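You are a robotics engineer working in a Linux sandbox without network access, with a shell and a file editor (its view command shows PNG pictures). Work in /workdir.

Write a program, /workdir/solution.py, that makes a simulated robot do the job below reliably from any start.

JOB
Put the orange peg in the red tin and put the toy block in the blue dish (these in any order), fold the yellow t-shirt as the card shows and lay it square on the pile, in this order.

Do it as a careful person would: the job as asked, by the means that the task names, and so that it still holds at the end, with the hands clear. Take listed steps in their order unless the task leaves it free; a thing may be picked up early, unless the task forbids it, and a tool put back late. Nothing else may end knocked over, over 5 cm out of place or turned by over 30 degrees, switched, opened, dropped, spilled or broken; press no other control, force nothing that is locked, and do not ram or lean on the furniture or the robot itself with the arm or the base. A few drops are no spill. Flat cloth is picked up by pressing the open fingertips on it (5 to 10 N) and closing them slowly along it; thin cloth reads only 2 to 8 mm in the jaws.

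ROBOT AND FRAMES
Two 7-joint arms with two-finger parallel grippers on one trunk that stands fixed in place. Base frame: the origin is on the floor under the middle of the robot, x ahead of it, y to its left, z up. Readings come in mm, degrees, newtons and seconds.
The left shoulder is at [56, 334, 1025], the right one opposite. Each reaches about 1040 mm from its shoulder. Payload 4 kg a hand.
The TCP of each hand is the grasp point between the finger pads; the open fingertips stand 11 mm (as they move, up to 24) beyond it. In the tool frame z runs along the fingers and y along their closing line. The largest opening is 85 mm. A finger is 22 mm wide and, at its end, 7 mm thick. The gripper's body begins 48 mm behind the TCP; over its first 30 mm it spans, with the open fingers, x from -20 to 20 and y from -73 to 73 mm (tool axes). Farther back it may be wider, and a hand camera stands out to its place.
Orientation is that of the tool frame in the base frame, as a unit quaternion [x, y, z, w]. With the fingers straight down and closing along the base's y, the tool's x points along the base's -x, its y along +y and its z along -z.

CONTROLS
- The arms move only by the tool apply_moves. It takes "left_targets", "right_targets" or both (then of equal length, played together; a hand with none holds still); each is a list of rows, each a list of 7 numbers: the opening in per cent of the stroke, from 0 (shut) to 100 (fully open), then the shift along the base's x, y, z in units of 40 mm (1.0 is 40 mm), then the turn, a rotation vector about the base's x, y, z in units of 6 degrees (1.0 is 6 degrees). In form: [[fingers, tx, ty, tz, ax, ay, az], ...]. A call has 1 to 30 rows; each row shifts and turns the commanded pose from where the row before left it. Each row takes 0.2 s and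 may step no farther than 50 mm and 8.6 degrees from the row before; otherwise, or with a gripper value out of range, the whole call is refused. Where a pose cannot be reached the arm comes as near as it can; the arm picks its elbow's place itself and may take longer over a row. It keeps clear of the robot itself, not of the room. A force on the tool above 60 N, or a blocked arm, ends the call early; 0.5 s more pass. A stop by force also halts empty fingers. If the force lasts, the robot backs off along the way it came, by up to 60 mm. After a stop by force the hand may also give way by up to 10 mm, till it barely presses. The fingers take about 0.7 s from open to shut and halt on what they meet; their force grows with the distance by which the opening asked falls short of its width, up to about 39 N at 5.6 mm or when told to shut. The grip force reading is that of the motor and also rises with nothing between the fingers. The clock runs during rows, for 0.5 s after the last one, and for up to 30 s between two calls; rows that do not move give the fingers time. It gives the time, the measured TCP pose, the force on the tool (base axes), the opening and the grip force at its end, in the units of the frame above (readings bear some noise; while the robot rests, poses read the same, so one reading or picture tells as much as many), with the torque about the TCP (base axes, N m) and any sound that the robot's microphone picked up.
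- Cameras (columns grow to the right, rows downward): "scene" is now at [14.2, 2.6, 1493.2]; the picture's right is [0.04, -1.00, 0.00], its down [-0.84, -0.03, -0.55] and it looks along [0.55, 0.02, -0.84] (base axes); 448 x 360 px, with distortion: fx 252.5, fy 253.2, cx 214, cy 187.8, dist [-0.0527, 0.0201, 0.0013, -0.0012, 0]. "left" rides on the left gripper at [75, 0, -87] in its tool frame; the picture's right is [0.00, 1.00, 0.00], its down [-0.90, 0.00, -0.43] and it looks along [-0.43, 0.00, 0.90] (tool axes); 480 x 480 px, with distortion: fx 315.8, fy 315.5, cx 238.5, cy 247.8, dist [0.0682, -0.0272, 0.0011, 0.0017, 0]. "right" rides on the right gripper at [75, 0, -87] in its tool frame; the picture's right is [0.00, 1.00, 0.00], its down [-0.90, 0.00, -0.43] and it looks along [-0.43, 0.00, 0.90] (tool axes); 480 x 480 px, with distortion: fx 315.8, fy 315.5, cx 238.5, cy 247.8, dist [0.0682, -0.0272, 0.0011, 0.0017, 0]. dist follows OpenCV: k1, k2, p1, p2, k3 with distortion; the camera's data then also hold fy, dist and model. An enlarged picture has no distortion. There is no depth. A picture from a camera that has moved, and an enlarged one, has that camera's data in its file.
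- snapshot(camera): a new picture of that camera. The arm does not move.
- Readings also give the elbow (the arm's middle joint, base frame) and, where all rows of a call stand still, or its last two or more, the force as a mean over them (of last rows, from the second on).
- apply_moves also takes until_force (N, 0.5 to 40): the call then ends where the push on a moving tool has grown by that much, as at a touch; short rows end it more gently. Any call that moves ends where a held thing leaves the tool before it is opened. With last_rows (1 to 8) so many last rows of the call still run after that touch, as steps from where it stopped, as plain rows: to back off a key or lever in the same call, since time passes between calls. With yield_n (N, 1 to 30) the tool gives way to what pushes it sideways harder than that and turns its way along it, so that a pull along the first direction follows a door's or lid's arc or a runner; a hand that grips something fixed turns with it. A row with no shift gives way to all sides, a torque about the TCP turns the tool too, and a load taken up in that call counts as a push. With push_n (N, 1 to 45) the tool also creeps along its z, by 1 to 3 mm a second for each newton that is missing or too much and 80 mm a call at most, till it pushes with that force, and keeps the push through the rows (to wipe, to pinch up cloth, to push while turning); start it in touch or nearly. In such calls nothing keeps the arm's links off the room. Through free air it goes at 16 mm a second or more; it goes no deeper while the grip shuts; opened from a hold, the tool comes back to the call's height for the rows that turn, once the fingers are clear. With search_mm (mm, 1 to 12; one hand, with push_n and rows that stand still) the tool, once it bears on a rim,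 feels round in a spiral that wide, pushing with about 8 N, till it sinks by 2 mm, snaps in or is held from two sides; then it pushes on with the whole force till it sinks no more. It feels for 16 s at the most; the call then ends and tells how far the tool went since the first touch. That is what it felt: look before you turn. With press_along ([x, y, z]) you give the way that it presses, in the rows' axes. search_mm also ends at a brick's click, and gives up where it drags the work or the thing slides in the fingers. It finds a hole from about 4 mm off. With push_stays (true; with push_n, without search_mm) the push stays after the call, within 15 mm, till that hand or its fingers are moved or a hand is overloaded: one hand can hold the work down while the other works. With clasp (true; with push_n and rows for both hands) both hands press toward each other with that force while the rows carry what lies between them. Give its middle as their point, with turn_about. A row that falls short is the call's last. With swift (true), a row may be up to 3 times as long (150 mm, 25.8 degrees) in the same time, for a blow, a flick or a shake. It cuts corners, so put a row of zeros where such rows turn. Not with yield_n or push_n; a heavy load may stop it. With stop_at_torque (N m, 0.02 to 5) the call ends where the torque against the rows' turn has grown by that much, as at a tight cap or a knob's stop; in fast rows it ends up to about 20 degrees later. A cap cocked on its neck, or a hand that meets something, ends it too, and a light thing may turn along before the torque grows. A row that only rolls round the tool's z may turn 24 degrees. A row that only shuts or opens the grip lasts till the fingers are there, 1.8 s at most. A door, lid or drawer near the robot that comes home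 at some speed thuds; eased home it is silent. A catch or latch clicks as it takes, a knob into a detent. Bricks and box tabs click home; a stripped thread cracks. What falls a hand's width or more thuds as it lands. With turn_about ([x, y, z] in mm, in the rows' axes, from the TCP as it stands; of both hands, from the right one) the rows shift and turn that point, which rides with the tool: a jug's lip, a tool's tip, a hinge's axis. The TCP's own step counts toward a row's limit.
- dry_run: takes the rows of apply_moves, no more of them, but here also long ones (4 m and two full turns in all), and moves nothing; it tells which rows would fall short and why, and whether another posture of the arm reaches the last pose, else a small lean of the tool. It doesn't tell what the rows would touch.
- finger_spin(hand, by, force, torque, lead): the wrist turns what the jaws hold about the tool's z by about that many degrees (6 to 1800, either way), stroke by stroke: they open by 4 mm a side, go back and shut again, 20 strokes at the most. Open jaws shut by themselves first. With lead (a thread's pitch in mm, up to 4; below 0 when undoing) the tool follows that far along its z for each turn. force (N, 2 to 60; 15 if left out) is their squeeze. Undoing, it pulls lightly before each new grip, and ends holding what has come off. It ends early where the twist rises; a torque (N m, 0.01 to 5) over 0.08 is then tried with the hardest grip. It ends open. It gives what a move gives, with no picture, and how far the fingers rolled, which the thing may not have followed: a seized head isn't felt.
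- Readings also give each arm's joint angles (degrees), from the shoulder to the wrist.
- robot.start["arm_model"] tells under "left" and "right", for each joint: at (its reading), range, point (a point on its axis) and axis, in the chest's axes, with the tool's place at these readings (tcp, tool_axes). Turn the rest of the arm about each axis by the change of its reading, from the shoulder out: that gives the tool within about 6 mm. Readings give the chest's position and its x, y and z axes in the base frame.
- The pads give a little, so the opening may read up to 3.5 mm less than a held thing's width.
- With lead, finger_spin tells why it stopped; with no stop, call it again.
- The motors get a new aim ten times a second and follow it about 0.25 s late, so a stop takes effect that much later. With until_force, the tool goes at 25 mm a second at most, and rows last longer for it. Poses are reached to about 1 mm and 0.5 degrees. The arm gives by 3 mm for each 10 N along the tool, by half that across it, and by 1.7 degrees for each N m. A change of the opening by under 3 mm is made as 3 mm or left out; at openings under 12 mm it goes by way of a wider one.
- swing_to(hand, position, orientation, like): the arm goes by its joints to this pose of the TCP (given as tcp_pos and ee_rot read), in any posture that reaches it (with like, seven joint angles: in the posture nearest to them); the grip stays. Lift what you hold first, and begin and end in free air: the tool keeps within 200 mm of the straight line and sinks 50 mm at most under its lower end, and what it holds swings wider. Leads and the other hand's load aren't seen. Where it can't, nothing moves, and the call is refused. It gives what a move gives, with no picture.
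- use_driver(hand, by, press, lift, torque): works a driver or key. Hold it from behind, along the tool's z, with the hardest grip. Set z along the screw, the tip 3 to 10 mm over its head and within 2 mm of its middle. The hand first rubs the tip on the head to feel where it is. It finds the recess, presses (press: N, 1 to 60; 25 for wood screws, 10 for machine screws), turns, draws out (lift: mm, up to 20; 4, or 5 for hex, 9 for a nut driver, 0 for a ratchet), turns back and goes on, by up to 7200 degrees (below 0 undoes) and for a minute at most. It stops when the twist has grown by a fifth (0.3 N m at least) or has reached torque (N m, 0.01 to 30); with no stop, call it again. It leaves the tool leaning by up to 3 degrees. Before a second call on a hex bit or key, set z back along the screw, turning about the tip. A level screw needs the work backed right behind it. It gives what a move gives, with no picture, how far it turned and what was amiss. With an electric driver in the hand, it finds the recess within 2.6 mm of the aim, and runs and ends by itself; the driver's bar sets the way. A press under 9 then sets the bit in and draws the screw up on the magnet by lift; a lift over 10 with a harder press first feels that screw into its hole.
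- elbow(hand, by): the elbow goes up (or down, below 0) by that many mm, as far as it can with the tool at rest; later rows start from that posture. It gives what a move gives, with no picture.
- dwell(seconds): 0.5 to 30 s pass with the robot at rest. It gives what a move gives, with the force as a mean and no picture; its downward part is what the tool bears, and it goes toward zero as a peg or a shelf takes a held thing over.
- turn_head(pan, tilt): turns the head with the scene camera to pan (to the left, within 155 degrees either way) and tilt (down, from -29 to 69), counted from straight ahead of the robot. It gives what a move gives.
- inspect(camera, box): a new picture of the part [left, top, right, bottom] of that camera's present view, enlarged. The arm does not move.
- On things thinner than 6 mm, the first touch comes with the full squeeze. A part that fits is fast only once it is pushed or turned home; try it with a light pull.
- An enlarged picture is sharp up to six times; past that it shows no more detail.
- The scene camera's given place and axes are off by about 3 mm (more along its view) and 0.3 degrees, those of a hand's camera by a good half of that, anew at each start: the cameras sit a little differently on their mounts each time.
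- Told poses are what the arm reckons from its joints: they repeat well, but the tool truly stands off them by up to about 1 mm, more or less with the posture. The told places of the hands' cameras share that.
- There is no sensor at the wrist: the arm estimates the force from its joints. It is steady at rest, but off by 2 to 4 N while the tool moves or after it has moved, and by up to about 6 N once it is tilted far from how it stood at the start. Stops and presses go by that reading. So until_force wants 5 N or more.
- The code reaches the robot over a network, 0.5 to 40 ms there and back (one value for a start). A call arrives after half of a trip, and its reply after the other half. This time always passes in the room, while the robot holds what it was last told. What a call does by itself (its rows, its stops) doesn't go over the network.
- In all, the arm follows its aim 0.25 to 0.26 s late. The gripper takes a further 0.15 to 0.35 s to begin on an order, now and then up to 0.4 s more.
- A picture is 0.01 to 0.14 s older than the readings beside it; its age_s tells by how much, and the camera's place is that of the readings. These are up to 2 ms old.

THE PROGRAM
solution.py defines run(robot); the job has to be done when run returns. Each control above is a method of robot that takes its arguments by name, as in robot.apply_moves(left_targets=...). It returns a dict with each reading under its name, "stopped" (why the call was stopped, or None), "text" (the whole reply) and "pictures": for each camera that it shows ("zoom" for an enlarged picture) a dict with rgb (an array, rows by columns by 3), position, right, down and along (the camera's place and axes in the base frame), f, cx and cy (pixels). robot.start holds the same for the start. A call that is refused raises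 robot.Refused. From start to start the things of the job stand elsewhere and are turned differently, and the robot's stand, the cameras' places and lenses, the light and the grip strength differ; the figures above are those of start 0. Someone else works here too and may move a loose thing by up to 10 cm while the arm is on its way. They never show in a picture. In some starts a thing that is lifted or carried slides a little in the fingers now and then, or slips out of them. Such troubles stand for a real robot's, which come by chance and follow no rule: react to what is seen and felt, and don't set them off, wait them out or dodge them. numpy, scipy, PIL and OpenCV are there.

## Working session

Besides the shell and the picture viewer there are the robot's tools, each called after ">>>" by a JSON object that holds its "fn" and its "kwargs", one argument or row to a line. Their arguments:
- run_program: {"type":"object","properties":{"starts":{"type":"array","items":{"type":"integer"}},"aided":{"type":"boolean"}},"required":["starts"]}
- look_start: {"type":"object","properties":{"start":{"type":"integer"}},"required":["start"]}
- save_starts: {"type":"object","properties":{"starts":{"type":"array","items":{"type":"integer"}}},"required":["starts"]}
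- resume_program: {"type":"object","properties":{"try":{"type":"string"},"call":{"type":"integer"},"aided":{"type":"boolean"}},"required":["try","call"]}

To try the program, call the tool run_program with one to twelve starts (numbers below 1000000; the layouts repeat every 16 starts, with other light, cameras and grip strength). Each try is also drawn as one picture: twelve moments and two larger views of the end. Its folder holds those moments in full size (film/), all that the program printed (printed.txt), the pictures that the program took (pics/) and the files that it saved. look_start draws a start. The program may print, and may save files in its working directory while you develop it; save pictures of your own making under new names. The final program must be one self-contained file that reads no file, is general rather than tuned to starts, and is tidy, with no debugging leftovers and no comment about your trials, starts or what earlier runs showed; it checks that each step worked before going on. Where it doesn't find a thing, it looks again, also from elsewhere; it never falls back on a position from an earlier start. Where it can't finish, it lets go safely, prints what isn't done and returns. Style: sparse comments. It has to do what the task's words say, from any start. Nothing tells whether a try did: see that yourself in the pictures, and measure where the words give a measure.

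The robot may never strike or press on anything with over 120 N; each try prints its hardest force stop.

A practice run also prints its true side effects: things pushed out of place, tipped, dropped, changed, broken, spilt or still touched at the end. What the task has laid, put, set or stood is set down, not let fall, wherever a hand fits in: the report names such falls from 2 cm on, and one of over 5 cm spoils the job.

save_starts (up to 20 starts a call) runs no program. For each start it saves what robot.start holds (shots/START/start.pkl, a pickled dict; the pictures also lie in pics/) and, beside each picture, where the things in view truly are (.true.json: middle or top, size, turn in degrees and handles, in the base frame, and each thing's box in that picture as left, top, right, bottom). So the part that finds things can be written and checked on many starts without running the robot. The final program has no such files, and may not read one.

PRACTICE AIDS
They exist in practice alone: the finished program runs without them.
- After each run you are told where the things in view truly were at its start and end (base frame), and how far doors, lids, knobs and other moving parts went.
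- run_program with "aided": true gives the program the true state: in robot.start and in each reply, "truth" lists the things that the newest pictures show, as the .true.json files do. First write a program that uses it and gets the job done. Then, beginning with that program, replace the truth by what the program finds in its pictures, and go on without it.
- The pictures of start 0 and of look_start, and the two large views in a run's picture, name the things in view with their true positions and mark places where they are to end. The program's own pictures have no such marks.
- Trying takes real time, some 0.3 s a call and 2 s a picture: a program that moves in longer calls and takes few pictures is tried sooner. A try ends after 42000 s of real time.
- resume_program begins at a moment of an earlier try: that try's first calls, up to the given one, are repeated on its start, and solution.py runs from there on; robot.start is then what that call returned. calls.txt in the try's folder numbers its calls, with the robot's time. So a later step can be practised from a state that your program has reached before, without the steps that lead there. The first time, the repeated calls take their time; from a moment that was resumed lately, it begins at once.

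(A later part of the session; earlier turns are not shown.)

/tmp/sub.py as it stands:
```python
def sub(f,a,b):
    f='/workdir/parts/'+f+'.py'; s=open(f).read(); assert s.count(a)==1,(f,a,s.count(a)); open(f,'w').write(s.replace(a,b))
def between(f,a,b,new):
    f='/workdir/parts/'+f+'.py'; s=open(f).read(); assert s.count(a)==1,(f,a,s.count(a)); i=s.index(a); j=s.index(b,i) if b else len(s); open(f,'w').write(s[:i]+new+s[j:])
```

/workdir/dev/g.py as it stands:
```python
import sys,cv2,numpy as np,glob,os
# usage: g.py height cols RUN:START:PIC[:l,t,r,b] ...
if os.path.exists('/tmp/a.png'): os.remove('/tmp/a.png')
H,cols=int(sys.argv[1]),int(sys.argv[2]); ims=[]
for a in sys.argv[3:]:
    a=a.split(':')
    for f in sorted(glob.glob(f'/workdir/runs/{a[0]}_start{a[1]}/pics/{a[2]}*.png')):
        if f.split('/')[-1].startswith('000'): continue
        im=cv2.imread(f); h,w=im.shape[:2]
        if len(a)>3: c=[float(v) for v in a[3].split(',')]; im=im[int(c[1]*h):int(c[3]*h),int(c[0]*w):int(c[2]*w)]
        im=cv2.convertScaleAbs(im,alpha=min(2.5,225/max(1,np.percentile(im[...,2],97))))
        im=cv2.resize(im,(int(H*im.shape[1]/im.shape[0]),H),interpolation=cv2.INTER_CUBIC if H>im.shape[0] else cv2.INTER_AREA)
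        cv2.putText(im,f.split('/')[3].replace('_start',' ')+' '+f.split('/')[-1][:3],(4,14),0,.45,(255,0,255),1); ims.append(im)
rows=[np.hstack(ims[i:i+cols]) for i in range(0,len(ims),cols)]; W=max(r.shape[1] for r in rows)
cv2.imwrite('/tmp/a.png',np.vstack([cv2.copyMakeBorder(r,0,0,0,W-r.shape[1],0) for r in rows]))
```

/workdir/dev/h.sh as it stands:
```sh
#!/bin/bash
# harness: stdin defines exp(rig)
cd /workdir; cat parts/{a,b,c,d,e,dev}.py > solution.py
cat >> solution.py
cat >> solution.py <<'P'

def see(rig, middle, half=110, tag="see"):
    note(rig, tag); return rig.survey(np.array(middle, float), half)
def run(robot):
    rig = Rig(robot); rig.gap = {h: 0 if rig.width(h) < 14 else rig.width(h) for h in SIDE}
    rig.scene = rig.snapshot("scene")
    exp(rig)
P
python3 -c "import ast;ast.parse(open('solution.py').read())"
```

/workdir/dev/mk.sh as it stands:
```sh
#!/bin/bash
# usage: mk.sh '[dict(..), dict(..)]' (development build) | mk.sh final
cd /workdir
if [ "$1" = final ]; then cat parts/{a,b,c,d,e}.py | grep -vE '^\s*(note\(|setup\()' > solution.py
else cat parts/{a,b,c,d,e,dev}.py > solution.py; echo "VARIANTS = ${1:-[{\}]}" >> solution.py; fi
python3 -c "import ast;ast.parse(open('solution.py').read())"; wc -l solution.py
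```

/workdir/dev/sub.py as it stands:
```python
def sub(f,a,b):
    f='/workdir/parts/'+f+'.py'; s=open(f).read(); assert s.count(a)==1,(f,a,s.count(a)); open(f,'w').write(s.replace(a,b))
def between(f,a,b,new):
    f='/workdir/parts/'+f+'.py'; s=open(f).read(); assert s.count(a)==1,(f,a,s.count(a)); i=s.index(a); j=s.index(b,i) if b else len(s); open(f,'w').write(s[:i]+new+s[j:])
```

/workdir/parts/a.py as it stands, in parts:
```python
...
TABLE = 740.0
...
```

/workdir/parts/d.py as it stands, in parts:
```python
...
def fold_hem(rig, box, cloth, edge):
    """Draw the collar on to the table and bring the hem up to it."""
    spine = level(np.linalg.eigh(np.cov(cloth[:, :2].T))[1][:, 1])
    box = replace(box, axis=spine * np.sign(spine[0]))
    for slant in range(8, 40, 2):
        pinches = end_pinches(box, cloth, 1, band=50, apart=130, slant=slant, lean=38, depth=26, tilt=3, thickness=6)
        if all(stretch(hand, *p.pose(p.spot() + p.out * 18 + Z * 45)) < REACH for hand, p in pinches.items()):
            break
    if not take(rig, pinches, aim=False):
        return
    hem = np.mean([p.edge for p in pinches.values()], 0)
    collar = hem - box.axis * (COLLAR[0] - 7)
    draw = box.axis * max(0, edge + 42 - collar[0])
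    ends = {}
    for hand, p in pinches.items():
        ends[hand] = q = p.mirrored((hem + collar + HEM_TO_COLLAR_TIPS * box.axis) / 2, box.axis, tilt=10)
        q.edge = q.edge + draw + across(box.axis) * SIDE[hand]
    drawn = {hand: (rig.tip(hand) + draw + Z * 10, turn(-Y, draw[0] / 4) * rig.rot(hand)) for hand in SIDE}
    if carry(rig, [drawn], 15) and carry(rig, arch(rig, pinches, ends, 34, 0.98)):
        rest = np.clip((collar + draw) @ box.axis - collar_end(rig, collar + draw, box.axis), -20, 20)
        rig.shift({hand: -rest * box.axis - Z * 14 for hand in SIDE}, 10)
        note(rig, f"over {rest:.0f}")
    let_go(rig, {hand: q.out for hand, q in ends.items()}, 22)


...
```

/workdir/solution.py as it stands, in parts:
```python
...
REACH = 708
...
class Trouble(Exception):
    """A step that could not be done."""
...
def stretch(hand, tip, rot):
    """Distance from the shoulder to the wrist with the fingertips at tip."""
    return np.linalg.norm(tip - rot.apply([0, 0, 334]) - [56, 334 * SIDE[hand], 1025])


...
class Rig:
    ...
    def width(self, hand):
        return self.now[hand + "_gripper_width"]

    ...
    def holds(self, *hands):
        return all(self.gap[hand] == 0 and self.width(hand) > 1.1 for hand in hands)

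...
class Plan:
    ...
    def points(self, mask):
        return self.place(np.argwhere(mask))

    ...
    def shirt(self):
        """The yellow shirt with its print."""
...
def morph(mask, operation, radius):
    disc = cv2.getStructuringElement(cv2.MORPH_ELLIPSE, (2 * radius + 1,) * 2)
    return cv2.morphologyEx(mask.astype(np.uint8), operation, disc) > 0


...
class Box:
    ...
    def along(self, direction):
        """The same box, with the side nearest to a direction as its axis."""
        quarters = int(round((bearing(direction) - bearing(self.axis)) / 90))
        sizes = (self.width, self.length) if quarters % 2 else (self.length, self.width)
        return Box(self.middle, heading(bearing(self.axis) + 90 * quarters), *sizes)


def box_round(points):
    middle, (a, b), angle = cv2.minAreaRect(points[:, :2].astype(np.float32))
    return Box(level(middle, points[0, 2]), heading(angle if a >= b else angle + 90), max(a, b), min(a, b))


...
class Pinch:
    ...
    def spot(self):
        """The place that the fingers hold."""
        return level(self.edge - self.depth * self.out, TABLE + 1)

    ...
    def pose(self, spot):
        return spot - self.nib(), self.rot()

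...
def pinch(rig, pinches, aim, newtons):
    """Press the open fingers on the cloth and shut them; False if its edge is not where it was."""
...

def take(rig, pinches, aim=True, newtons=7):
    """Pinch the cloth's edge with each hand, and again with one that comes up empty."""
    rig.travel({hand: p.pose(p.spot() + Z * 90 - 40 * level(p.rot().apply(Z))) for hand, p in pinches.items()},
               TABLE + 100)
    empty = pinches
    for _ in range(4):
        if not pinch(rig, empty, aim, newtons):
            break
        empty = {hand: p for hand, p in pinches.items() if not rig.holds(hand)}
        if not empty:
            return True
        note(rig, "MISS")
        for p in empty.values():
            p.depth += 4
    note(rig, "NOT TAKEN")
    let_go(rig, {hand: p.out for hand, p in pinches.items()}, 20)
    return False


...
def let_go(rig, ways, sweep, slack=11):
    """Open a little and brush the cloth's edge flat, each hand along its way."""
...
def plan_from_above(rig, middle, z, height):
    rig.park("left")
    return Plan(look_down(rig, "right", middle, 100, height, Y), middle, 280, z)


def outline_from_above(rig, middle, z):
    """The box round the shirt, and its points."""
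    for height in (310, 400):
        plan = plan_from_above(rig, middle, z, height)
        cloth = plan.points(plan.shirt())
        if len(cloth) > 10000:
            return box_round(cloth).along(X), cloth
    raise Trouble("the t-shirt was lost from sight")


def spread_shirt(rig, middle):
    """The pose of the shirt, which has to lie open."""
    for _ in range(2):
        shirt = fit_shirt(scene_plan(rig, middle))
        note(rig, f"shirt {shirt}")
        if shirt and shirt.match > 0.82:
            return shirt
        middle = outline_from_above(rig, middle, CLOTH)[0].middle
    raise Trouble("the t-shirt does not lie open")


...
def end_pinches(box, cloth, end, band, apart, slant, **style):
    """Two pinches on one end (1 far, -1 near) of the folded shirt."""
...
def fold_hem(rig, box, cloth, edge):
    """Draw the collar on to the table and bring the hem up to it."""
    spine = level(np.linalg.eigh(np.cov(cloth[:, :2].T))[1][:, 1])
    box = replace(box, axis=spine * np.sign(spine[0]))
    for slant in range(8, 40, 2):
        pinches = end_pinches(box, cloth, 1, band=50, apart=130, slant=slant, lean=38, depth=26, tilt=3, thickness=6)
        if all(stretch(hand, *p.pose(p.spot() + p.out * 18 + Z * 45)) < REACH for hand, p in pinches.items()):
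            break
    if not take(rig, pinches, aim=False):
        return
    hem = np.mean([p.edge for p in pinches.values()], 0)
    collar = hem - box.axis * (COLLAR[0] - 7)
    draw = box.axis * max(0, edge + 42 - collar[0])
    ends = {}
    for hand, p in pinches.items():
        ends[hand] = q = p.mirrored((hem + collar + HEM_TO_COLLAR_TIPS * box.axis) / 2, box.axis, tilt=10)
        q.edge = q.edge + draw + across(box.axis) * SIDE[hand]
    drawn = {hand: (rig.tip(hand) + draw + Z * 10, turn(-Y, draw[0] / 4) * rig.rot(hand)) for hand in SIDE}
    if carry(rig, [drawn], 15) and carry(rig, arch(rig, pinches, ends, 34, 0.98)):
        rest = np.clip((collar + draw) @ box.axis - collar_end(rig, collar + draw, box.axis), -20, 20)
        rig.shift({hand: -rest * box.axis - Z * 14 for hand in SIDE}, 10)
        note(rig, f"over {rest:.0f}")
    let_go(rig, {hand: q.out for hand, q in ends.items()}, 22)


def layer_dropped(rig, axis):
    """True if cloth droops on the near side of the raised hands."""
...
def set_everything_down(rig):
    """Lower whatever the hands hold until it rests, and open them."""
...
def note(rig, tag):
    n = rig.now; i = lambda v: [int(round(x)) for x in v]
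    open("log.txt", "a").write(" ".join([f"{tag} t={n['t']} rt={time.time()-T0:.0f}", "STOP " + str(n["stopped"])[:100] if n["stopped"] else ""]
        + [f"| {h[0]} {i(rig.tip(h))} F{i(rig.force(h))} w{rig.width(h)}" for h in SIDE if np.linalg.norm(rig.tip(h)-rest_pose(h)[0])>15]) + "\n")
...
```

View /tmp/a.png

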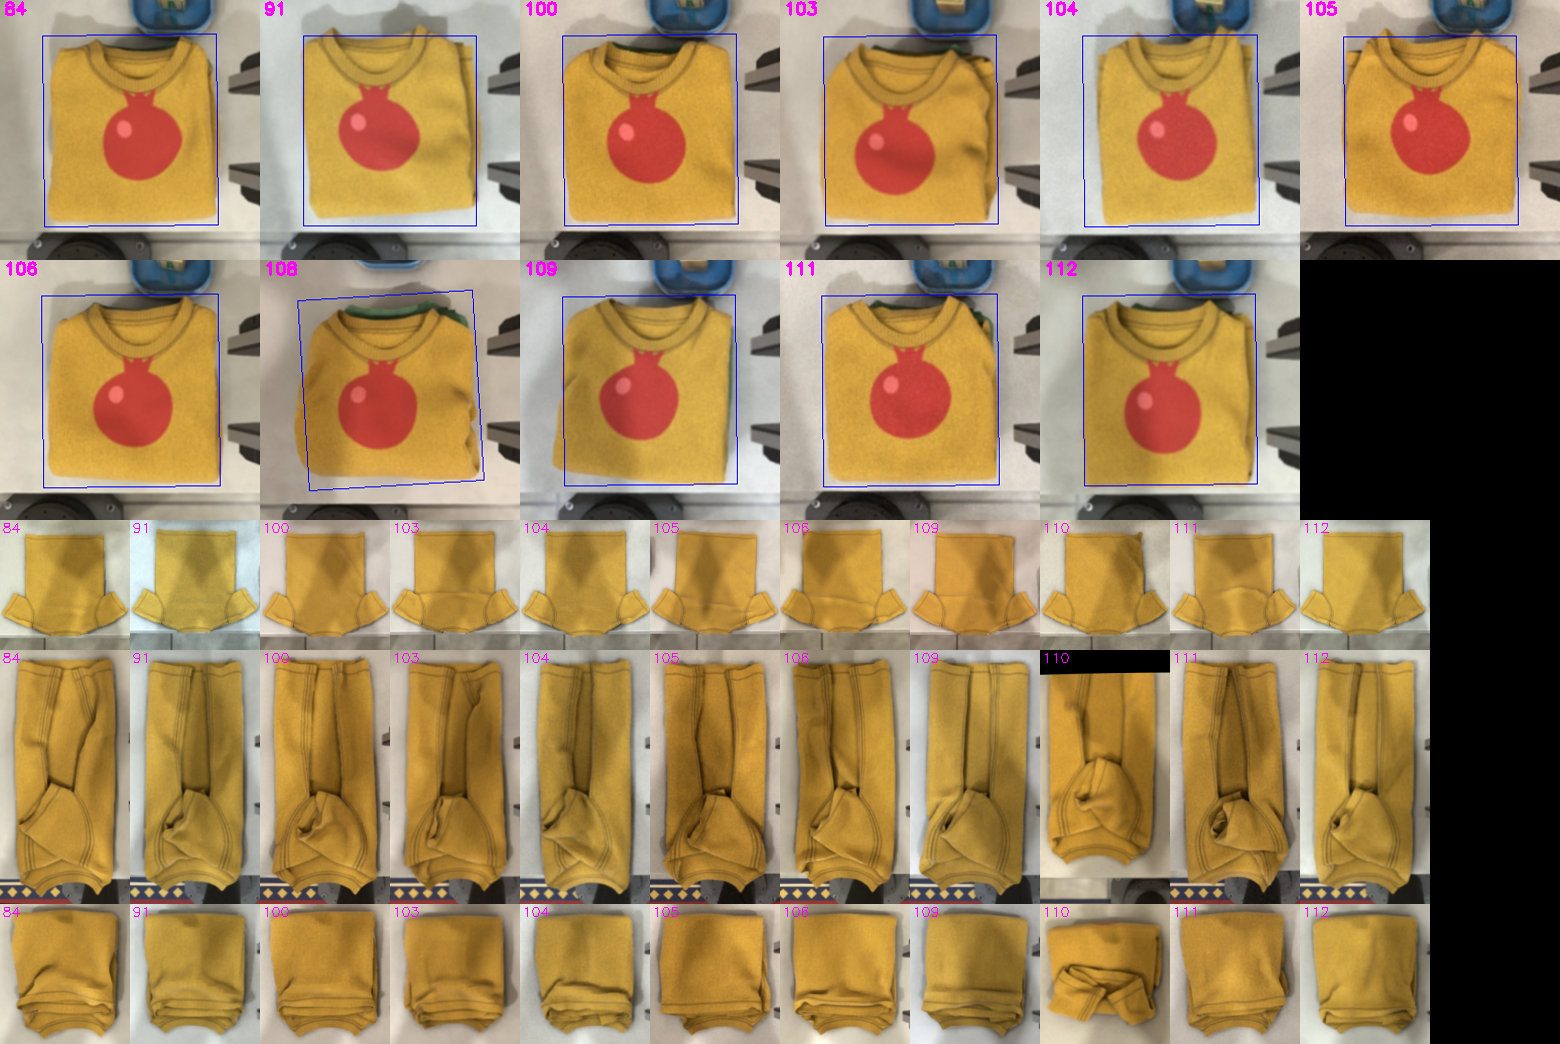

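```bash
cd /workdir && awk '/^strip/{p=1} p' runs/074_start110/log.txt | head -9 | cut -c1-330; echo; for r in runs/073* runs/074*; do awk '/^strip/{p=1} p&&/^shut/{print; exit}' $r/log.txt | sed -E 's/.*rt=[0-9]+ +//' | sed "s/^/${r##*start} /"; done; python3 dev/g.py 380 4 $(ls runs/074_start110/pics/*right.png | sed -E 's/.*\/([0-9]+)_.*/\1/' | awk '$1>180&&$1<215{print "074:110:"$1}')
```

```text
strip Box(middle=array([572.43,  75.03, 746.  ]), axis=array([1.  , 0.01, 0.  ]), length=403.7537841796875, width=178.83030700683594) t=250.0 rt=845  | r [572, -14, 919] F[-1, -1, 0] w40.3
down t=258.9 rt=866  | l [768, 139, 747] F[-2, -2, 7] w36.1 | r [769, 18, 750] F[-2, 0, 2] w35.7
shut t=260.9 rt=890  | l [753, 135, 748] F[-1, -1, 6] w2.7 | r [754, 22, 750] F[1, 0, 6] w1.9
bundle Box(middle=array([584.78,  79.94, 748.  ]), axis=array([ 1., -0.,  0.]), length=323.2120056152344, width=179.3031463623047) t=273.6 rt=955  | r [523, -25, 918] F[-2, -2, 0] w39.9
down t=282.3 rt=981  | l [739, 137, 749] F[0, -2, 6] w35.3 | r [739, 20, 750] F[-3, -2, 3] w35.3
shut t=284.2 rt=1013  | l [723, 136, 749] F[0, 1, 7] w3.4 | r [723, 24, 750] F[-2, -2, 6] w3.0
over -20 t=292.7 rt=1157  | l [520, 142, 768] F[-1, -1, -3] w3.4 | r [512, 26, 768] F[-3, 0, 0] w2.7
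bundle Box(middle=array([562.5,  86.5, 748. ]), axis=array([1., 0., 0.]), length=175.0, width=197.0) t=302.9 rt=1201  | r [524, -24, 918] F[-2, 1, 0] w39.9
pile Box(middle=array([ 529.11, -284.04,  804.42]), axis=array([1.  , 0.01, 0.  ]), length=198.5452117919922, width=180.36038208007812) t=311.5 rt=1208  | r [431, -350, 939] F[1, 0, 0] w39.9

100 | l [745, 79, 750] F[3, -2, 6] w5.6 | r [750, -29, 750] F[3, 0, 5] w5.6
101 | l [742, 80, 750] F[1, 2, 7] w2.7 | r [752, -35, 749] F[4, -1, 6] w3.2
102 | l [735, 55, 751] F[3, 1, 7] w4.1 | r [739, -49, 751] F[4, -1, 8] w3.2
107 | l [744, 73, 750] F[2, 1, 7] w2.9 | r [745, -34, 749] F[2, -2, 6] w5.6
83 | l [787, 90, 749] F[0, 0, 9] w1.9 | r [791, -19, 750] F[3, 0, 8] w2.4
84 | l [747, 80, 750] F[-2, 3, 6] w2.9 | r [750, -33, 750] F[2, -3, 7] w2.6
86 | l [740, 51, 750] F[0, 2, 8] w3.2 | r [740, -53, 749] F[3, -1, 8] w5.5
91 | l [759, 62, 750] F[1, -1, 9] w2.9 | r [752, -49, 748] F[2, -4, 7] w2.3
95 | l [752, 89, 750] F[3, -1, 6] w2.7 | r [752, -19, 750] F[3, 0, 6] w2.7
96 | l [749, 142, 750] F[5, 1, 6] w2.4 | r [755, 27, 749] F[2, 0, 7] w3.2
98 | l [741, 88, 750] F[3, 2, 5] w2.9 | r [744, -14, 749] F[-1, 0, 7] w2.9
99 | l [781, 70, 750] F[1, -1, 6] w3.5 | r [785, -33, 748] F[0, 1, 7] w2.9
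100 | l [749, 87, 750] F[3, -3, 6] w2.9 | r [749, -26, 749] F[4, -1, 7] w3.2
103 | l [740, 83, 749] F[1, 0, 6] w3.5 | r [740, -29, 749] F[1, -2, 8] w2.6
104 | l [737, 49, 750] F[0, 1, 8] w3.2 | r [744, -47, 750] F[2, -3, 6] w4.0
105 | l [738, 37, 750] F[2, 2, 7] w2.9 | r [738, -73, 750] F[4, 0, 7] w2.9
106 | l [741, 28, 750] F[3, 0, 7] w3.1 | r [744, -79, 749] F[-2, 0, 6] w3.1
108 | l [741, 77, 750] F[0, -1, 6] w3.1 | r [743, -35, 750] F[-2, 0, 7] w2.4
109 | l [742, 106, 750] F[1, 0, 5] w3.1 | r [739, -6, 750] F[1, -1, 5] w2.9
110 | l [753, 135, 748] F[-1, -1, 6] w2.7 | r [754, 22, 750] F[1, 0, 6] w1.9
111 | l [731, 75, 750] F[2, -3, 5] w2.9 | r [730, -36, 750] F[1, -1, 6] w2.2
112 | l [741, 121, 750] F[1, 1, 5] w3.2 | r [736, 16, 749] F[0, 0, 6] w3.5
84 | l [748, 82, 750] F[1, 3, 8] w2.9 | r [754, -26, 749] F[3, -4, 7] w2.9
91 | l [742, 63, 750] F[2, -1, 7] w3.6 | r [742, -43, 748] F[2, -2, 7] w2.3
```

View /tmp/a.png

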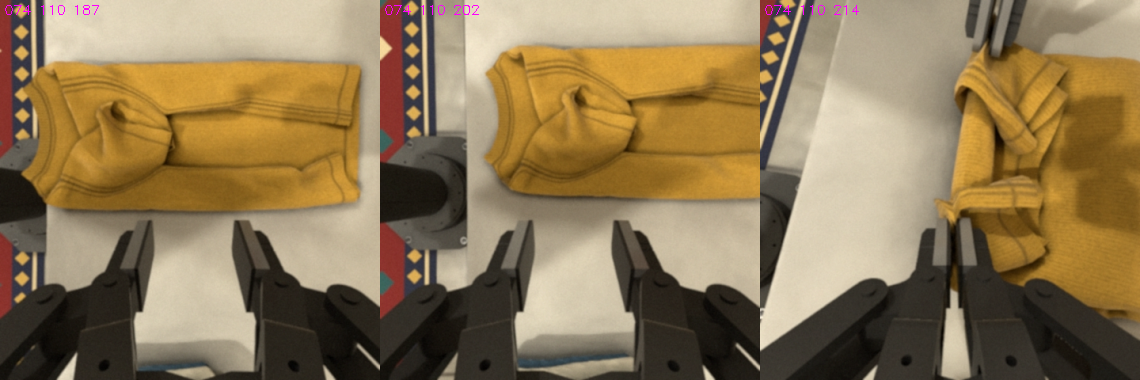

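```bash
cd /workdir/dev && python3 - <<'E'
from sub import *
between('d','def outline_from_above','def spread_shirt','''def outline_from_above(rig, middle, z):
    """The box round the shirt and its points, from higher up if it isn't all in sight."""
    found = None
    for height in (310, 360, 400):
        plan = plan_from_above(rig, middle, z, height)
        mask = plan.shirt()
        cloth, cut = plan.points(mask), plan.points(morph(mask, cv2.MORPH_DILATE, 3) & ~plan.seen)
        if len(cloth) > 10000:
            found = box_round(cloth).along(X), cloth
            if not len(cut):
                break
            middle = 0.8 * cloth.mean(0) + 0.2 * cut.mean(0)
    if not found:
        raise Trouble("the t-shirt was lost from sight")
    return found


''')
sub('d','''def take(rig, pinches, aim=True, newtons=7):
    """Pinch the cloth's edge with each hand, and again with one that comes up empty."""''','''def take(rig, pinches, aim=True, newtons=7, wanted=0):
    """Pinch the cloth's edge with each hand, and again with one that holds nothing or less than `wanted`."""''')
sub('d','''    for _ in range(4):
        if not pinch(rig, empty, aim, newtons):
            break
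        empty = {hand: p for hand, p in pinches.items() if not rig.holds(hand)}''','''    for least in (wanted, wanted, 0, 0):
        if not pinch(rig, empty, aim, newtons):
            break
        empty = {hand: p for hand, p in pinches.items() if not rig.holds(hand) or rig.width(hand) < least}''')
sub('d','''    if not take(rig, pinches, aim=False):
        return
    hem =''','''    if not take(rig, pinches, aim=False, wanted=2):
        return
    hem =''')
sub('d','''        note(rig, f"over {rest:.0f}")
    let_go(rig, {hand: q.out for hand, q in ends.items()}, 22)
''','''        note(rig, f"over {rest:.0f}")
        let_go(rig, {hand: q.out for hand, q in ends.items()}, 22)
    else:
        set_everything_down(rig)
''')
E
cd ..; dev/mk.sh; python3 - <<'E'
from solution import *
for hem in (770,810,835,875):
  for lane in (-20,80):
    box=Box(np.array([hem-200,lane,746.]),X,400,170); g=np.mgrid[-200:201:2,-85:86:2].reshape(2,-1).T; cloth=box.middle+np.c_[g,np.zeros(len(g))]
    o=[]
    for tilt in (3,10,18):
      for slant in range(8,60,2):
        P=end_pinches(box, cloth, 1, band=50, apart=130, slant=slant, lean=38, depth=26, tilt=tilt, thickness=6)
        if all(stretch(h,*p.pose(p.spot()+p.out*18+Z*45))<REACH for h,p in P.items()): break
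      o.append(slant)
    for tilt in (-4,-12):
      for slant in range(8,60,2):
        P=end_pinches(box, cloth, 1, band=50, apart=130, slant=slant, lean=38, depth=26, tilt=tilt, thickness=6)
        if all(stretch(h,*p.pose(p.spot()+p.out*18+Z*45))<REACH for h,p in P.items()): break
      o.append(slant)
    print(hem,lane,o)
E
grep -n "" runs/074_start110/calls.txt | awk -F'[: ]' '$3>248&&$3<276{printf "%s %s %s; ",$2,$3,$5}'
```

```text
1277 solution.py
770 -20 [8, 16, 24, 8, 8]
770 80 [10, 18, 26, 8, 8]
810 -20 [18, 28, 36, 8, 8]
810 80 [22, 30, 38, 12, 8]
835 -20 [26, 34, 42, 16, 8]
835 80 [30, 38, 46, 20, 8]
875 -20 [40, 48, 56, 32, 18]
875 80 [48, 54, 58, 38, 24]
155 250.0 apply_moves; 156 250.1 snapshot; 157 253.7 apply_moves; 158 254.8 apply_moves; 159 256.2 apply_moves; 160 257.5 apply_moves; 161 258.9 apply_moves; 162 260.9 apply_moves; 163 261.6 apply_moves; 164 263.1 apply_moves; 165 264.2 apply_moves; 166 265.9 apply_moves; 167 267.8 apply_moves; 168 271.3 apply_moves; 169 273.6 apply_moves; 170 273.6 snapshot; 
```

```bash
cd /workdir; sed -i 's/for slant in range(8, 40, 2):/for slant in range(8, 52, 2):/' parts/d.py; grep ^edge runs/074*/log.txt | cut -d' ' -f2 | tr '\n' ' '; dev/h.sh <<'E'
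def exp(rig):
    middle = np.array([585, 75, TABLE]); edge = 396
    box, cloth = outline_from_above(rig, middle - 60 * X, TABLE + 8); note(rig, f"strip {box}")
    for _ in range(3):
        if box.length > 260:
            fold_hem(rig, box, cloth, edge)
            box, cloth = outline_from_above(rig, middle - 60 * X, TABLE + 8)
            note(rig, f"bundle {box}")
E
```

```text
394.0 395.0 393.0 391.0 393.0 393.0 394.0 394.0 392.0 400.0 397.0 396.0 
```

>>> {"fn": "resume_program", "kwargs": {
  "try": "074_start110",
  "call": 168
}}

```text
start 110: the program ran to its end; ended at 313 s after 29 calls; force stops 0; side effects: none; picture: runs/075_start110/film.png
truly, at the start (base frame, mm): orange peg middle [550.0, 394.0, 748.0], turned -68.0 degrees; red tin top [655.0, 435.0, 744.0], turned -90.0 degrees; toy block middle [727.0, -188.0, 756.0], turned 77.0 degrees; blue dish top [695.0, -320.0, 744.0], turned -90.0 degrees; yellow t-shirt middle [622.0, 119.0, 742.0], its own corners (two of the hem, then the upper outer ends) [[415.0, 267.0, 742.0], [419.0, -34.0, 742.0], [726.0, -110.0, 743.0], [720.0, 350.0, 743.0]], the middle of its top edge [802.0, 121.0, 742.0], 100% lying open; red tin middle [655.0, 435.0, 760.0], turned -90.0 degrees; folded green t-shirt middle [530.0, -280.0, 791.0], turned -90.0 degrees; folded cream t-shirt middle [532.0, -275.0, 770.0], turned -89.0 degrees; folded blue t-shirt middle [527.0, -281.0, 750.0], turned -91.0 degrees; blue dish middle [695.0, -320.0, 750.0], turned -90.0 degrees
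truly, at the end (base frame, mm): orange peg middle [656.0, 433.0, 752.0], turned 9.0 degrees; red tin top [655.0, 435.0, 744.0], turned -90.0 degrees; toy block middle [693.0, -323.0, 760.0], turned 91.0 degrees; blue dish top [695.0, -320.0, 744.0], turned -90.0 degrees; yellow t-shirt middle [550.0, 78.0, 753.0], its own corners (two of the hem, then the upper outer ends) [[470.0, 134.0, 746.0], [469.0, 21.0, 751.0], [532.0, 113.0, 761.0], [534.0, 45.0, 758.0]], the middle of its top edge [445.0, 83.0, 742.0], 30% lying open; folded green t-shirt middle [530.0, -280.0, 791.0], turned -90.0 degrees; folded cream t-shirt middle [532.0, -275.0, 770.0], turned -89.0 degrees; folded blue t-shirt middle [527.0, -281.0, 750.0], turned -91.0 degrees; red tin middle [655.0, 435.0, 760.0], turned -90.0 degrees; blue dish middle [695.0, -320.0, 750.0], turned -90.0 degrees; folding card middle [957.0, -8.0, 873.0], turned -92.0 degrees
```

>>> {"fn": "resume_program", "kwargs": {
  "try": "074_start110",
  "call": 156
}}

```text
start 110: the program ran to its end; ended at 284 s after 23 calls; force stops 0; side effects: none; picture: runs/076_start110/film.png
truly, at the start (base frame, mm): orange peg middle [550.0, 394.0, 748.0], turned -68.0 degrees; red tin top [655.0, 435.0, 744.0], turned -90.0 degrees; toy block middle [727.0, -188.0, 756.0], turned 77.0 degrees; blue dish top [695.0, -320.0, 744.0], turned -90.0 degrees; yellow t-shirt middle [622.0, 119.0, 742.0], its own corners (two of the hem, then the upper outer ends) [[415.0, 267.0, 742.0], [419.0, -34.0, 742.0], [726.0, -110.0, 743.0], [720.0, 350.0, 743.0]], the middle of its top edge [802.0, 121.0, 742.0], 100% lying open; red tin middle [655.0, 435.0, 760.0], turned -90.0 degrees; folded green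 t-shirt middle [530.0, -280.0, 791.0], turned -90.0 degrees; folded cream t-shirt middle [532.0, -275.0, 770.0], turned -89.0 degrees; folded blue t-shirt middle [527.0, -281.0, 750.0], turned -91.0 degrees; blue dish middle [695.0, -320.0, 750.0], turned -90.0 degrees
truly, at the end (base frame, mm): orange peg middle [656.0, 433.0, 752.0], turned 9.0 degrees; red tin top [655.0, 435.0, 744.0], turned -90.0 degrees; toy block middle [693.0, -323.0, 760.0], turned 91.0 degrees; blue dish top [695.0, -320.0, 744.0], turned -90.0 degrees; yellow t-shirt middle [548.0, 73.0, 753.0], its own corners (two of the hem, then the upper outer ends) [[472.0, 101.0, 747.0], [481.0, 45.0, 750.0], [526.0, 104.0, 760.0], [531.0, 38.0, 756.0]], the middle of its top edge [442.0, 74.0, 742.0], 29% lying open; folded green t-shirt middle [530.0, -280.0, 791.0], turned -90.0 degrees; folded cream t-shirt middle [532.0, -275.0, 770.0], turned -89.0 degrees; folded blue t-shirt middle [527.0, -281.0, 750.0], turned -91.0 degrees; red tin middle [655.0, 435.0, 760.0], turned -90.0 degrees; blue dish middle [695.0, -320.0, 750.0], turned -90.0 degrees; folding card middle [957.0, -8.0, 873.0], turned -92.0 degrees
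```

```bash
cd /workdir && cat runs/075_start110/log.txt runs/076_start110/log.txt | cut -c1-170; python3 dev/g.py 250 5 '075:110:*right' '076:110:*right'
```

```text
strip Box(middle=array([620.18,  79.21, 748.  ]), axis=array([ 1., -0.,  0.]), length=400.0577392578125, width=178.41539001464844) t=275.8 rt=717  | r [625, -10, 968] F[-
down t=284.8 rt=734  | l [814, 144, 747] F[0, 2, 4] w35.3 | r [816, 15, 749] F[-2, -1, 3] w35.3
shut t=286.7 rt=751  | l [801, 138, 749] F[2, -1, 6] w2.7 | r [802, 22, 750] F[1, -1, 5] w1.9
MISS t=287.4 rt=758  | l [797, 137, 750] F[-2, 0, -1] w2.7 | r [800, 23, 755] F[-1, -1, 0] w1.9
down t=292.5 rt=790  | l [797, 137, 750] F[0, 0, 0] w2.7 | r [815, 17, 748] F[-4, -1, 5] w39.1
shut t=294.4 rt=807  | l [797, 137, 750] F[-1, 0, 0] w2.7 | r [799, 24, 749] F[0, -2, 8] w3.0
over 5 t=301.7 rt=869  | l [490, 139, 767] F[1, -1, -1] w2.3 | r [490, 25, 767] F[-1, -2, 1] w3.0
bundle Box(middle=array([541.5,  83.5, 748. ]), axis=array([1., 0., 0.]), length=215.0, width=201.0) t=312.5 rt=893  | r [525, -15, 918] F[-1, -2, 1] w39.9
strip Box(middle=array([572.21,  74.49, 748.  ]), axis=array([1.  , 0.01, 0.  ]), length=399.6101379394531, width=177.64251708984375) t=253.2 rt=609  | r [604, -14, 968] 
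down t=263.5 rt=630  | l [765, 138, 747] F[-2, 1, 4] w36.1 | r [766, 19, 749] F[-3, -1, 4] w35.7
shut t=265.4 rt=651  | l [751, 135, 749] F[2, -1, 6] w2.7 | r [749, 21, 750] F[-2, -1, 4] w2.7
over 8 t=273.3 rt=738  | l [487, 132, 767] F[0, 0, 0] w2.7 | r [489, 16, 768] F[-2, -2, 0] w2.7
bundle Box(middle=array([539.05,  79.42, 748.  ]), axis=array([1.  , 0.01, 0.  ]), length=215.59031677246094, width=192.9258270263672) t=283.6 rt=768  | r [526, -15, 918]
```

View /tmp/a.png

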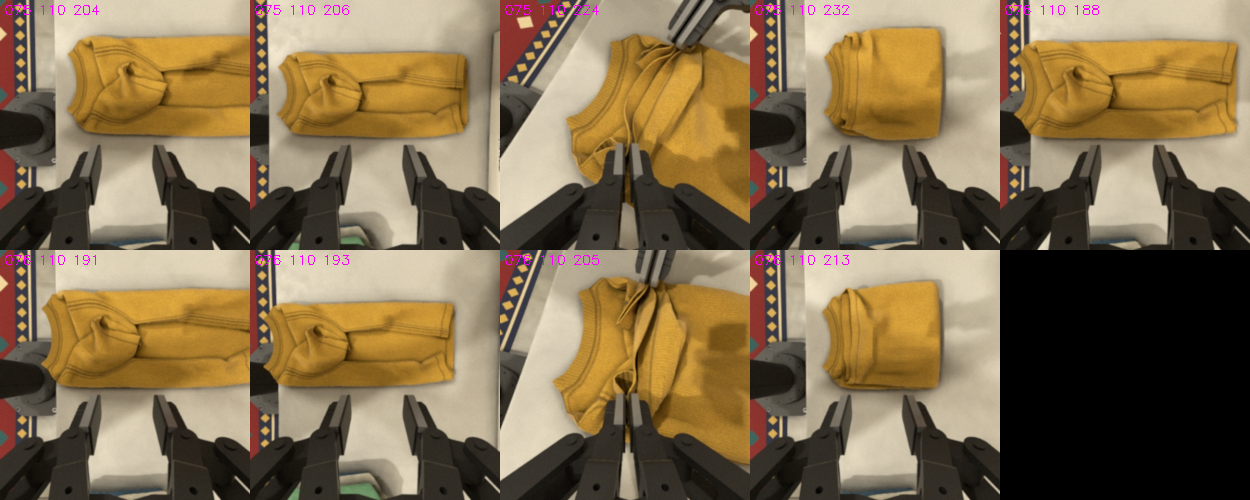

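```bash
cd /workdir/dev && python3 - <<'E'
from sub import *
sub('e','''    if box.length > 260:
        raise Trouble("the hem''','''    if not 180 < box.length <= 260:
        raise Trouble("the hem''')
E
cd ..; dev/mk.sh; timeout 500 python3 dev/mock.py 3 10 2>&1 | grep -iE "error|trace|trouble|not done|^start"; dev/mk.sh final; cp solution.py dev/final_077.py; rm -rf dev/parts_077; cp -r parts dev/parts_077; cat > dev/tidy.py <<'E'
import ast,builtins,re
s=open('/workdir/solution.py').read(); t=ast.parse(s)
print('long',[i+1 for i,l in enumerate(s.splitlines()) if len(l)>120])
stores={n.id for n in ast.walk(t) if isinstance(n,ast.Name) and isinstance(n.ctx,ast.Store)}|{n.name for n in ast.walk(t) if isinstance(n,(ast.FunctionDef,ast.ClassDef,ast.ExceptHandler))}|{a.arg for a in ast.walk(t) if isinstance(a,ast.arg)}|{(a.asname or a.name) for n in ast.walk(t) if isinstance(n,(ast.Import,ast.ImportFrom)) for a in n.names}
loads={n.id for n in ast.walk(t) if isinstance(n,ast.Name) and isinstance(n.ctx,ast.Load)}; attrs={n.attr for n in ast.walk(t) if isinstance(n,ast.Attribute)}
print('undefined',loads-stores-set(dir(builtins)),'unused',stores-loads-attrs-{None,'_','run'})
for f in ast.walk(t):
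    if isinstance(f,ast.FunctionDef):
        u=({n.id for n in ast.walk(f) if isinstance(n,ast.Name) and isinstance(n.ctx,ast.Store)}|{a.arg for a in f.args.args})-{n.id for n in ast.walk(f) if isinstance(n,ast.Name) and isinstance(n.ctx,ast.Load)}-{'_'}
        if u: print(f.name,u)
print(re.findall(r'note\(|open\(|truth|VARIANT',s))
E
python3 dev/tidy.py
```

```text
1277 solution.py
start 3
start 10
1223 solution.py
long []
undefined set() unused {'HEM_CORNER', 'ARMPIT', 'NECK', '__init__'}
[]
```

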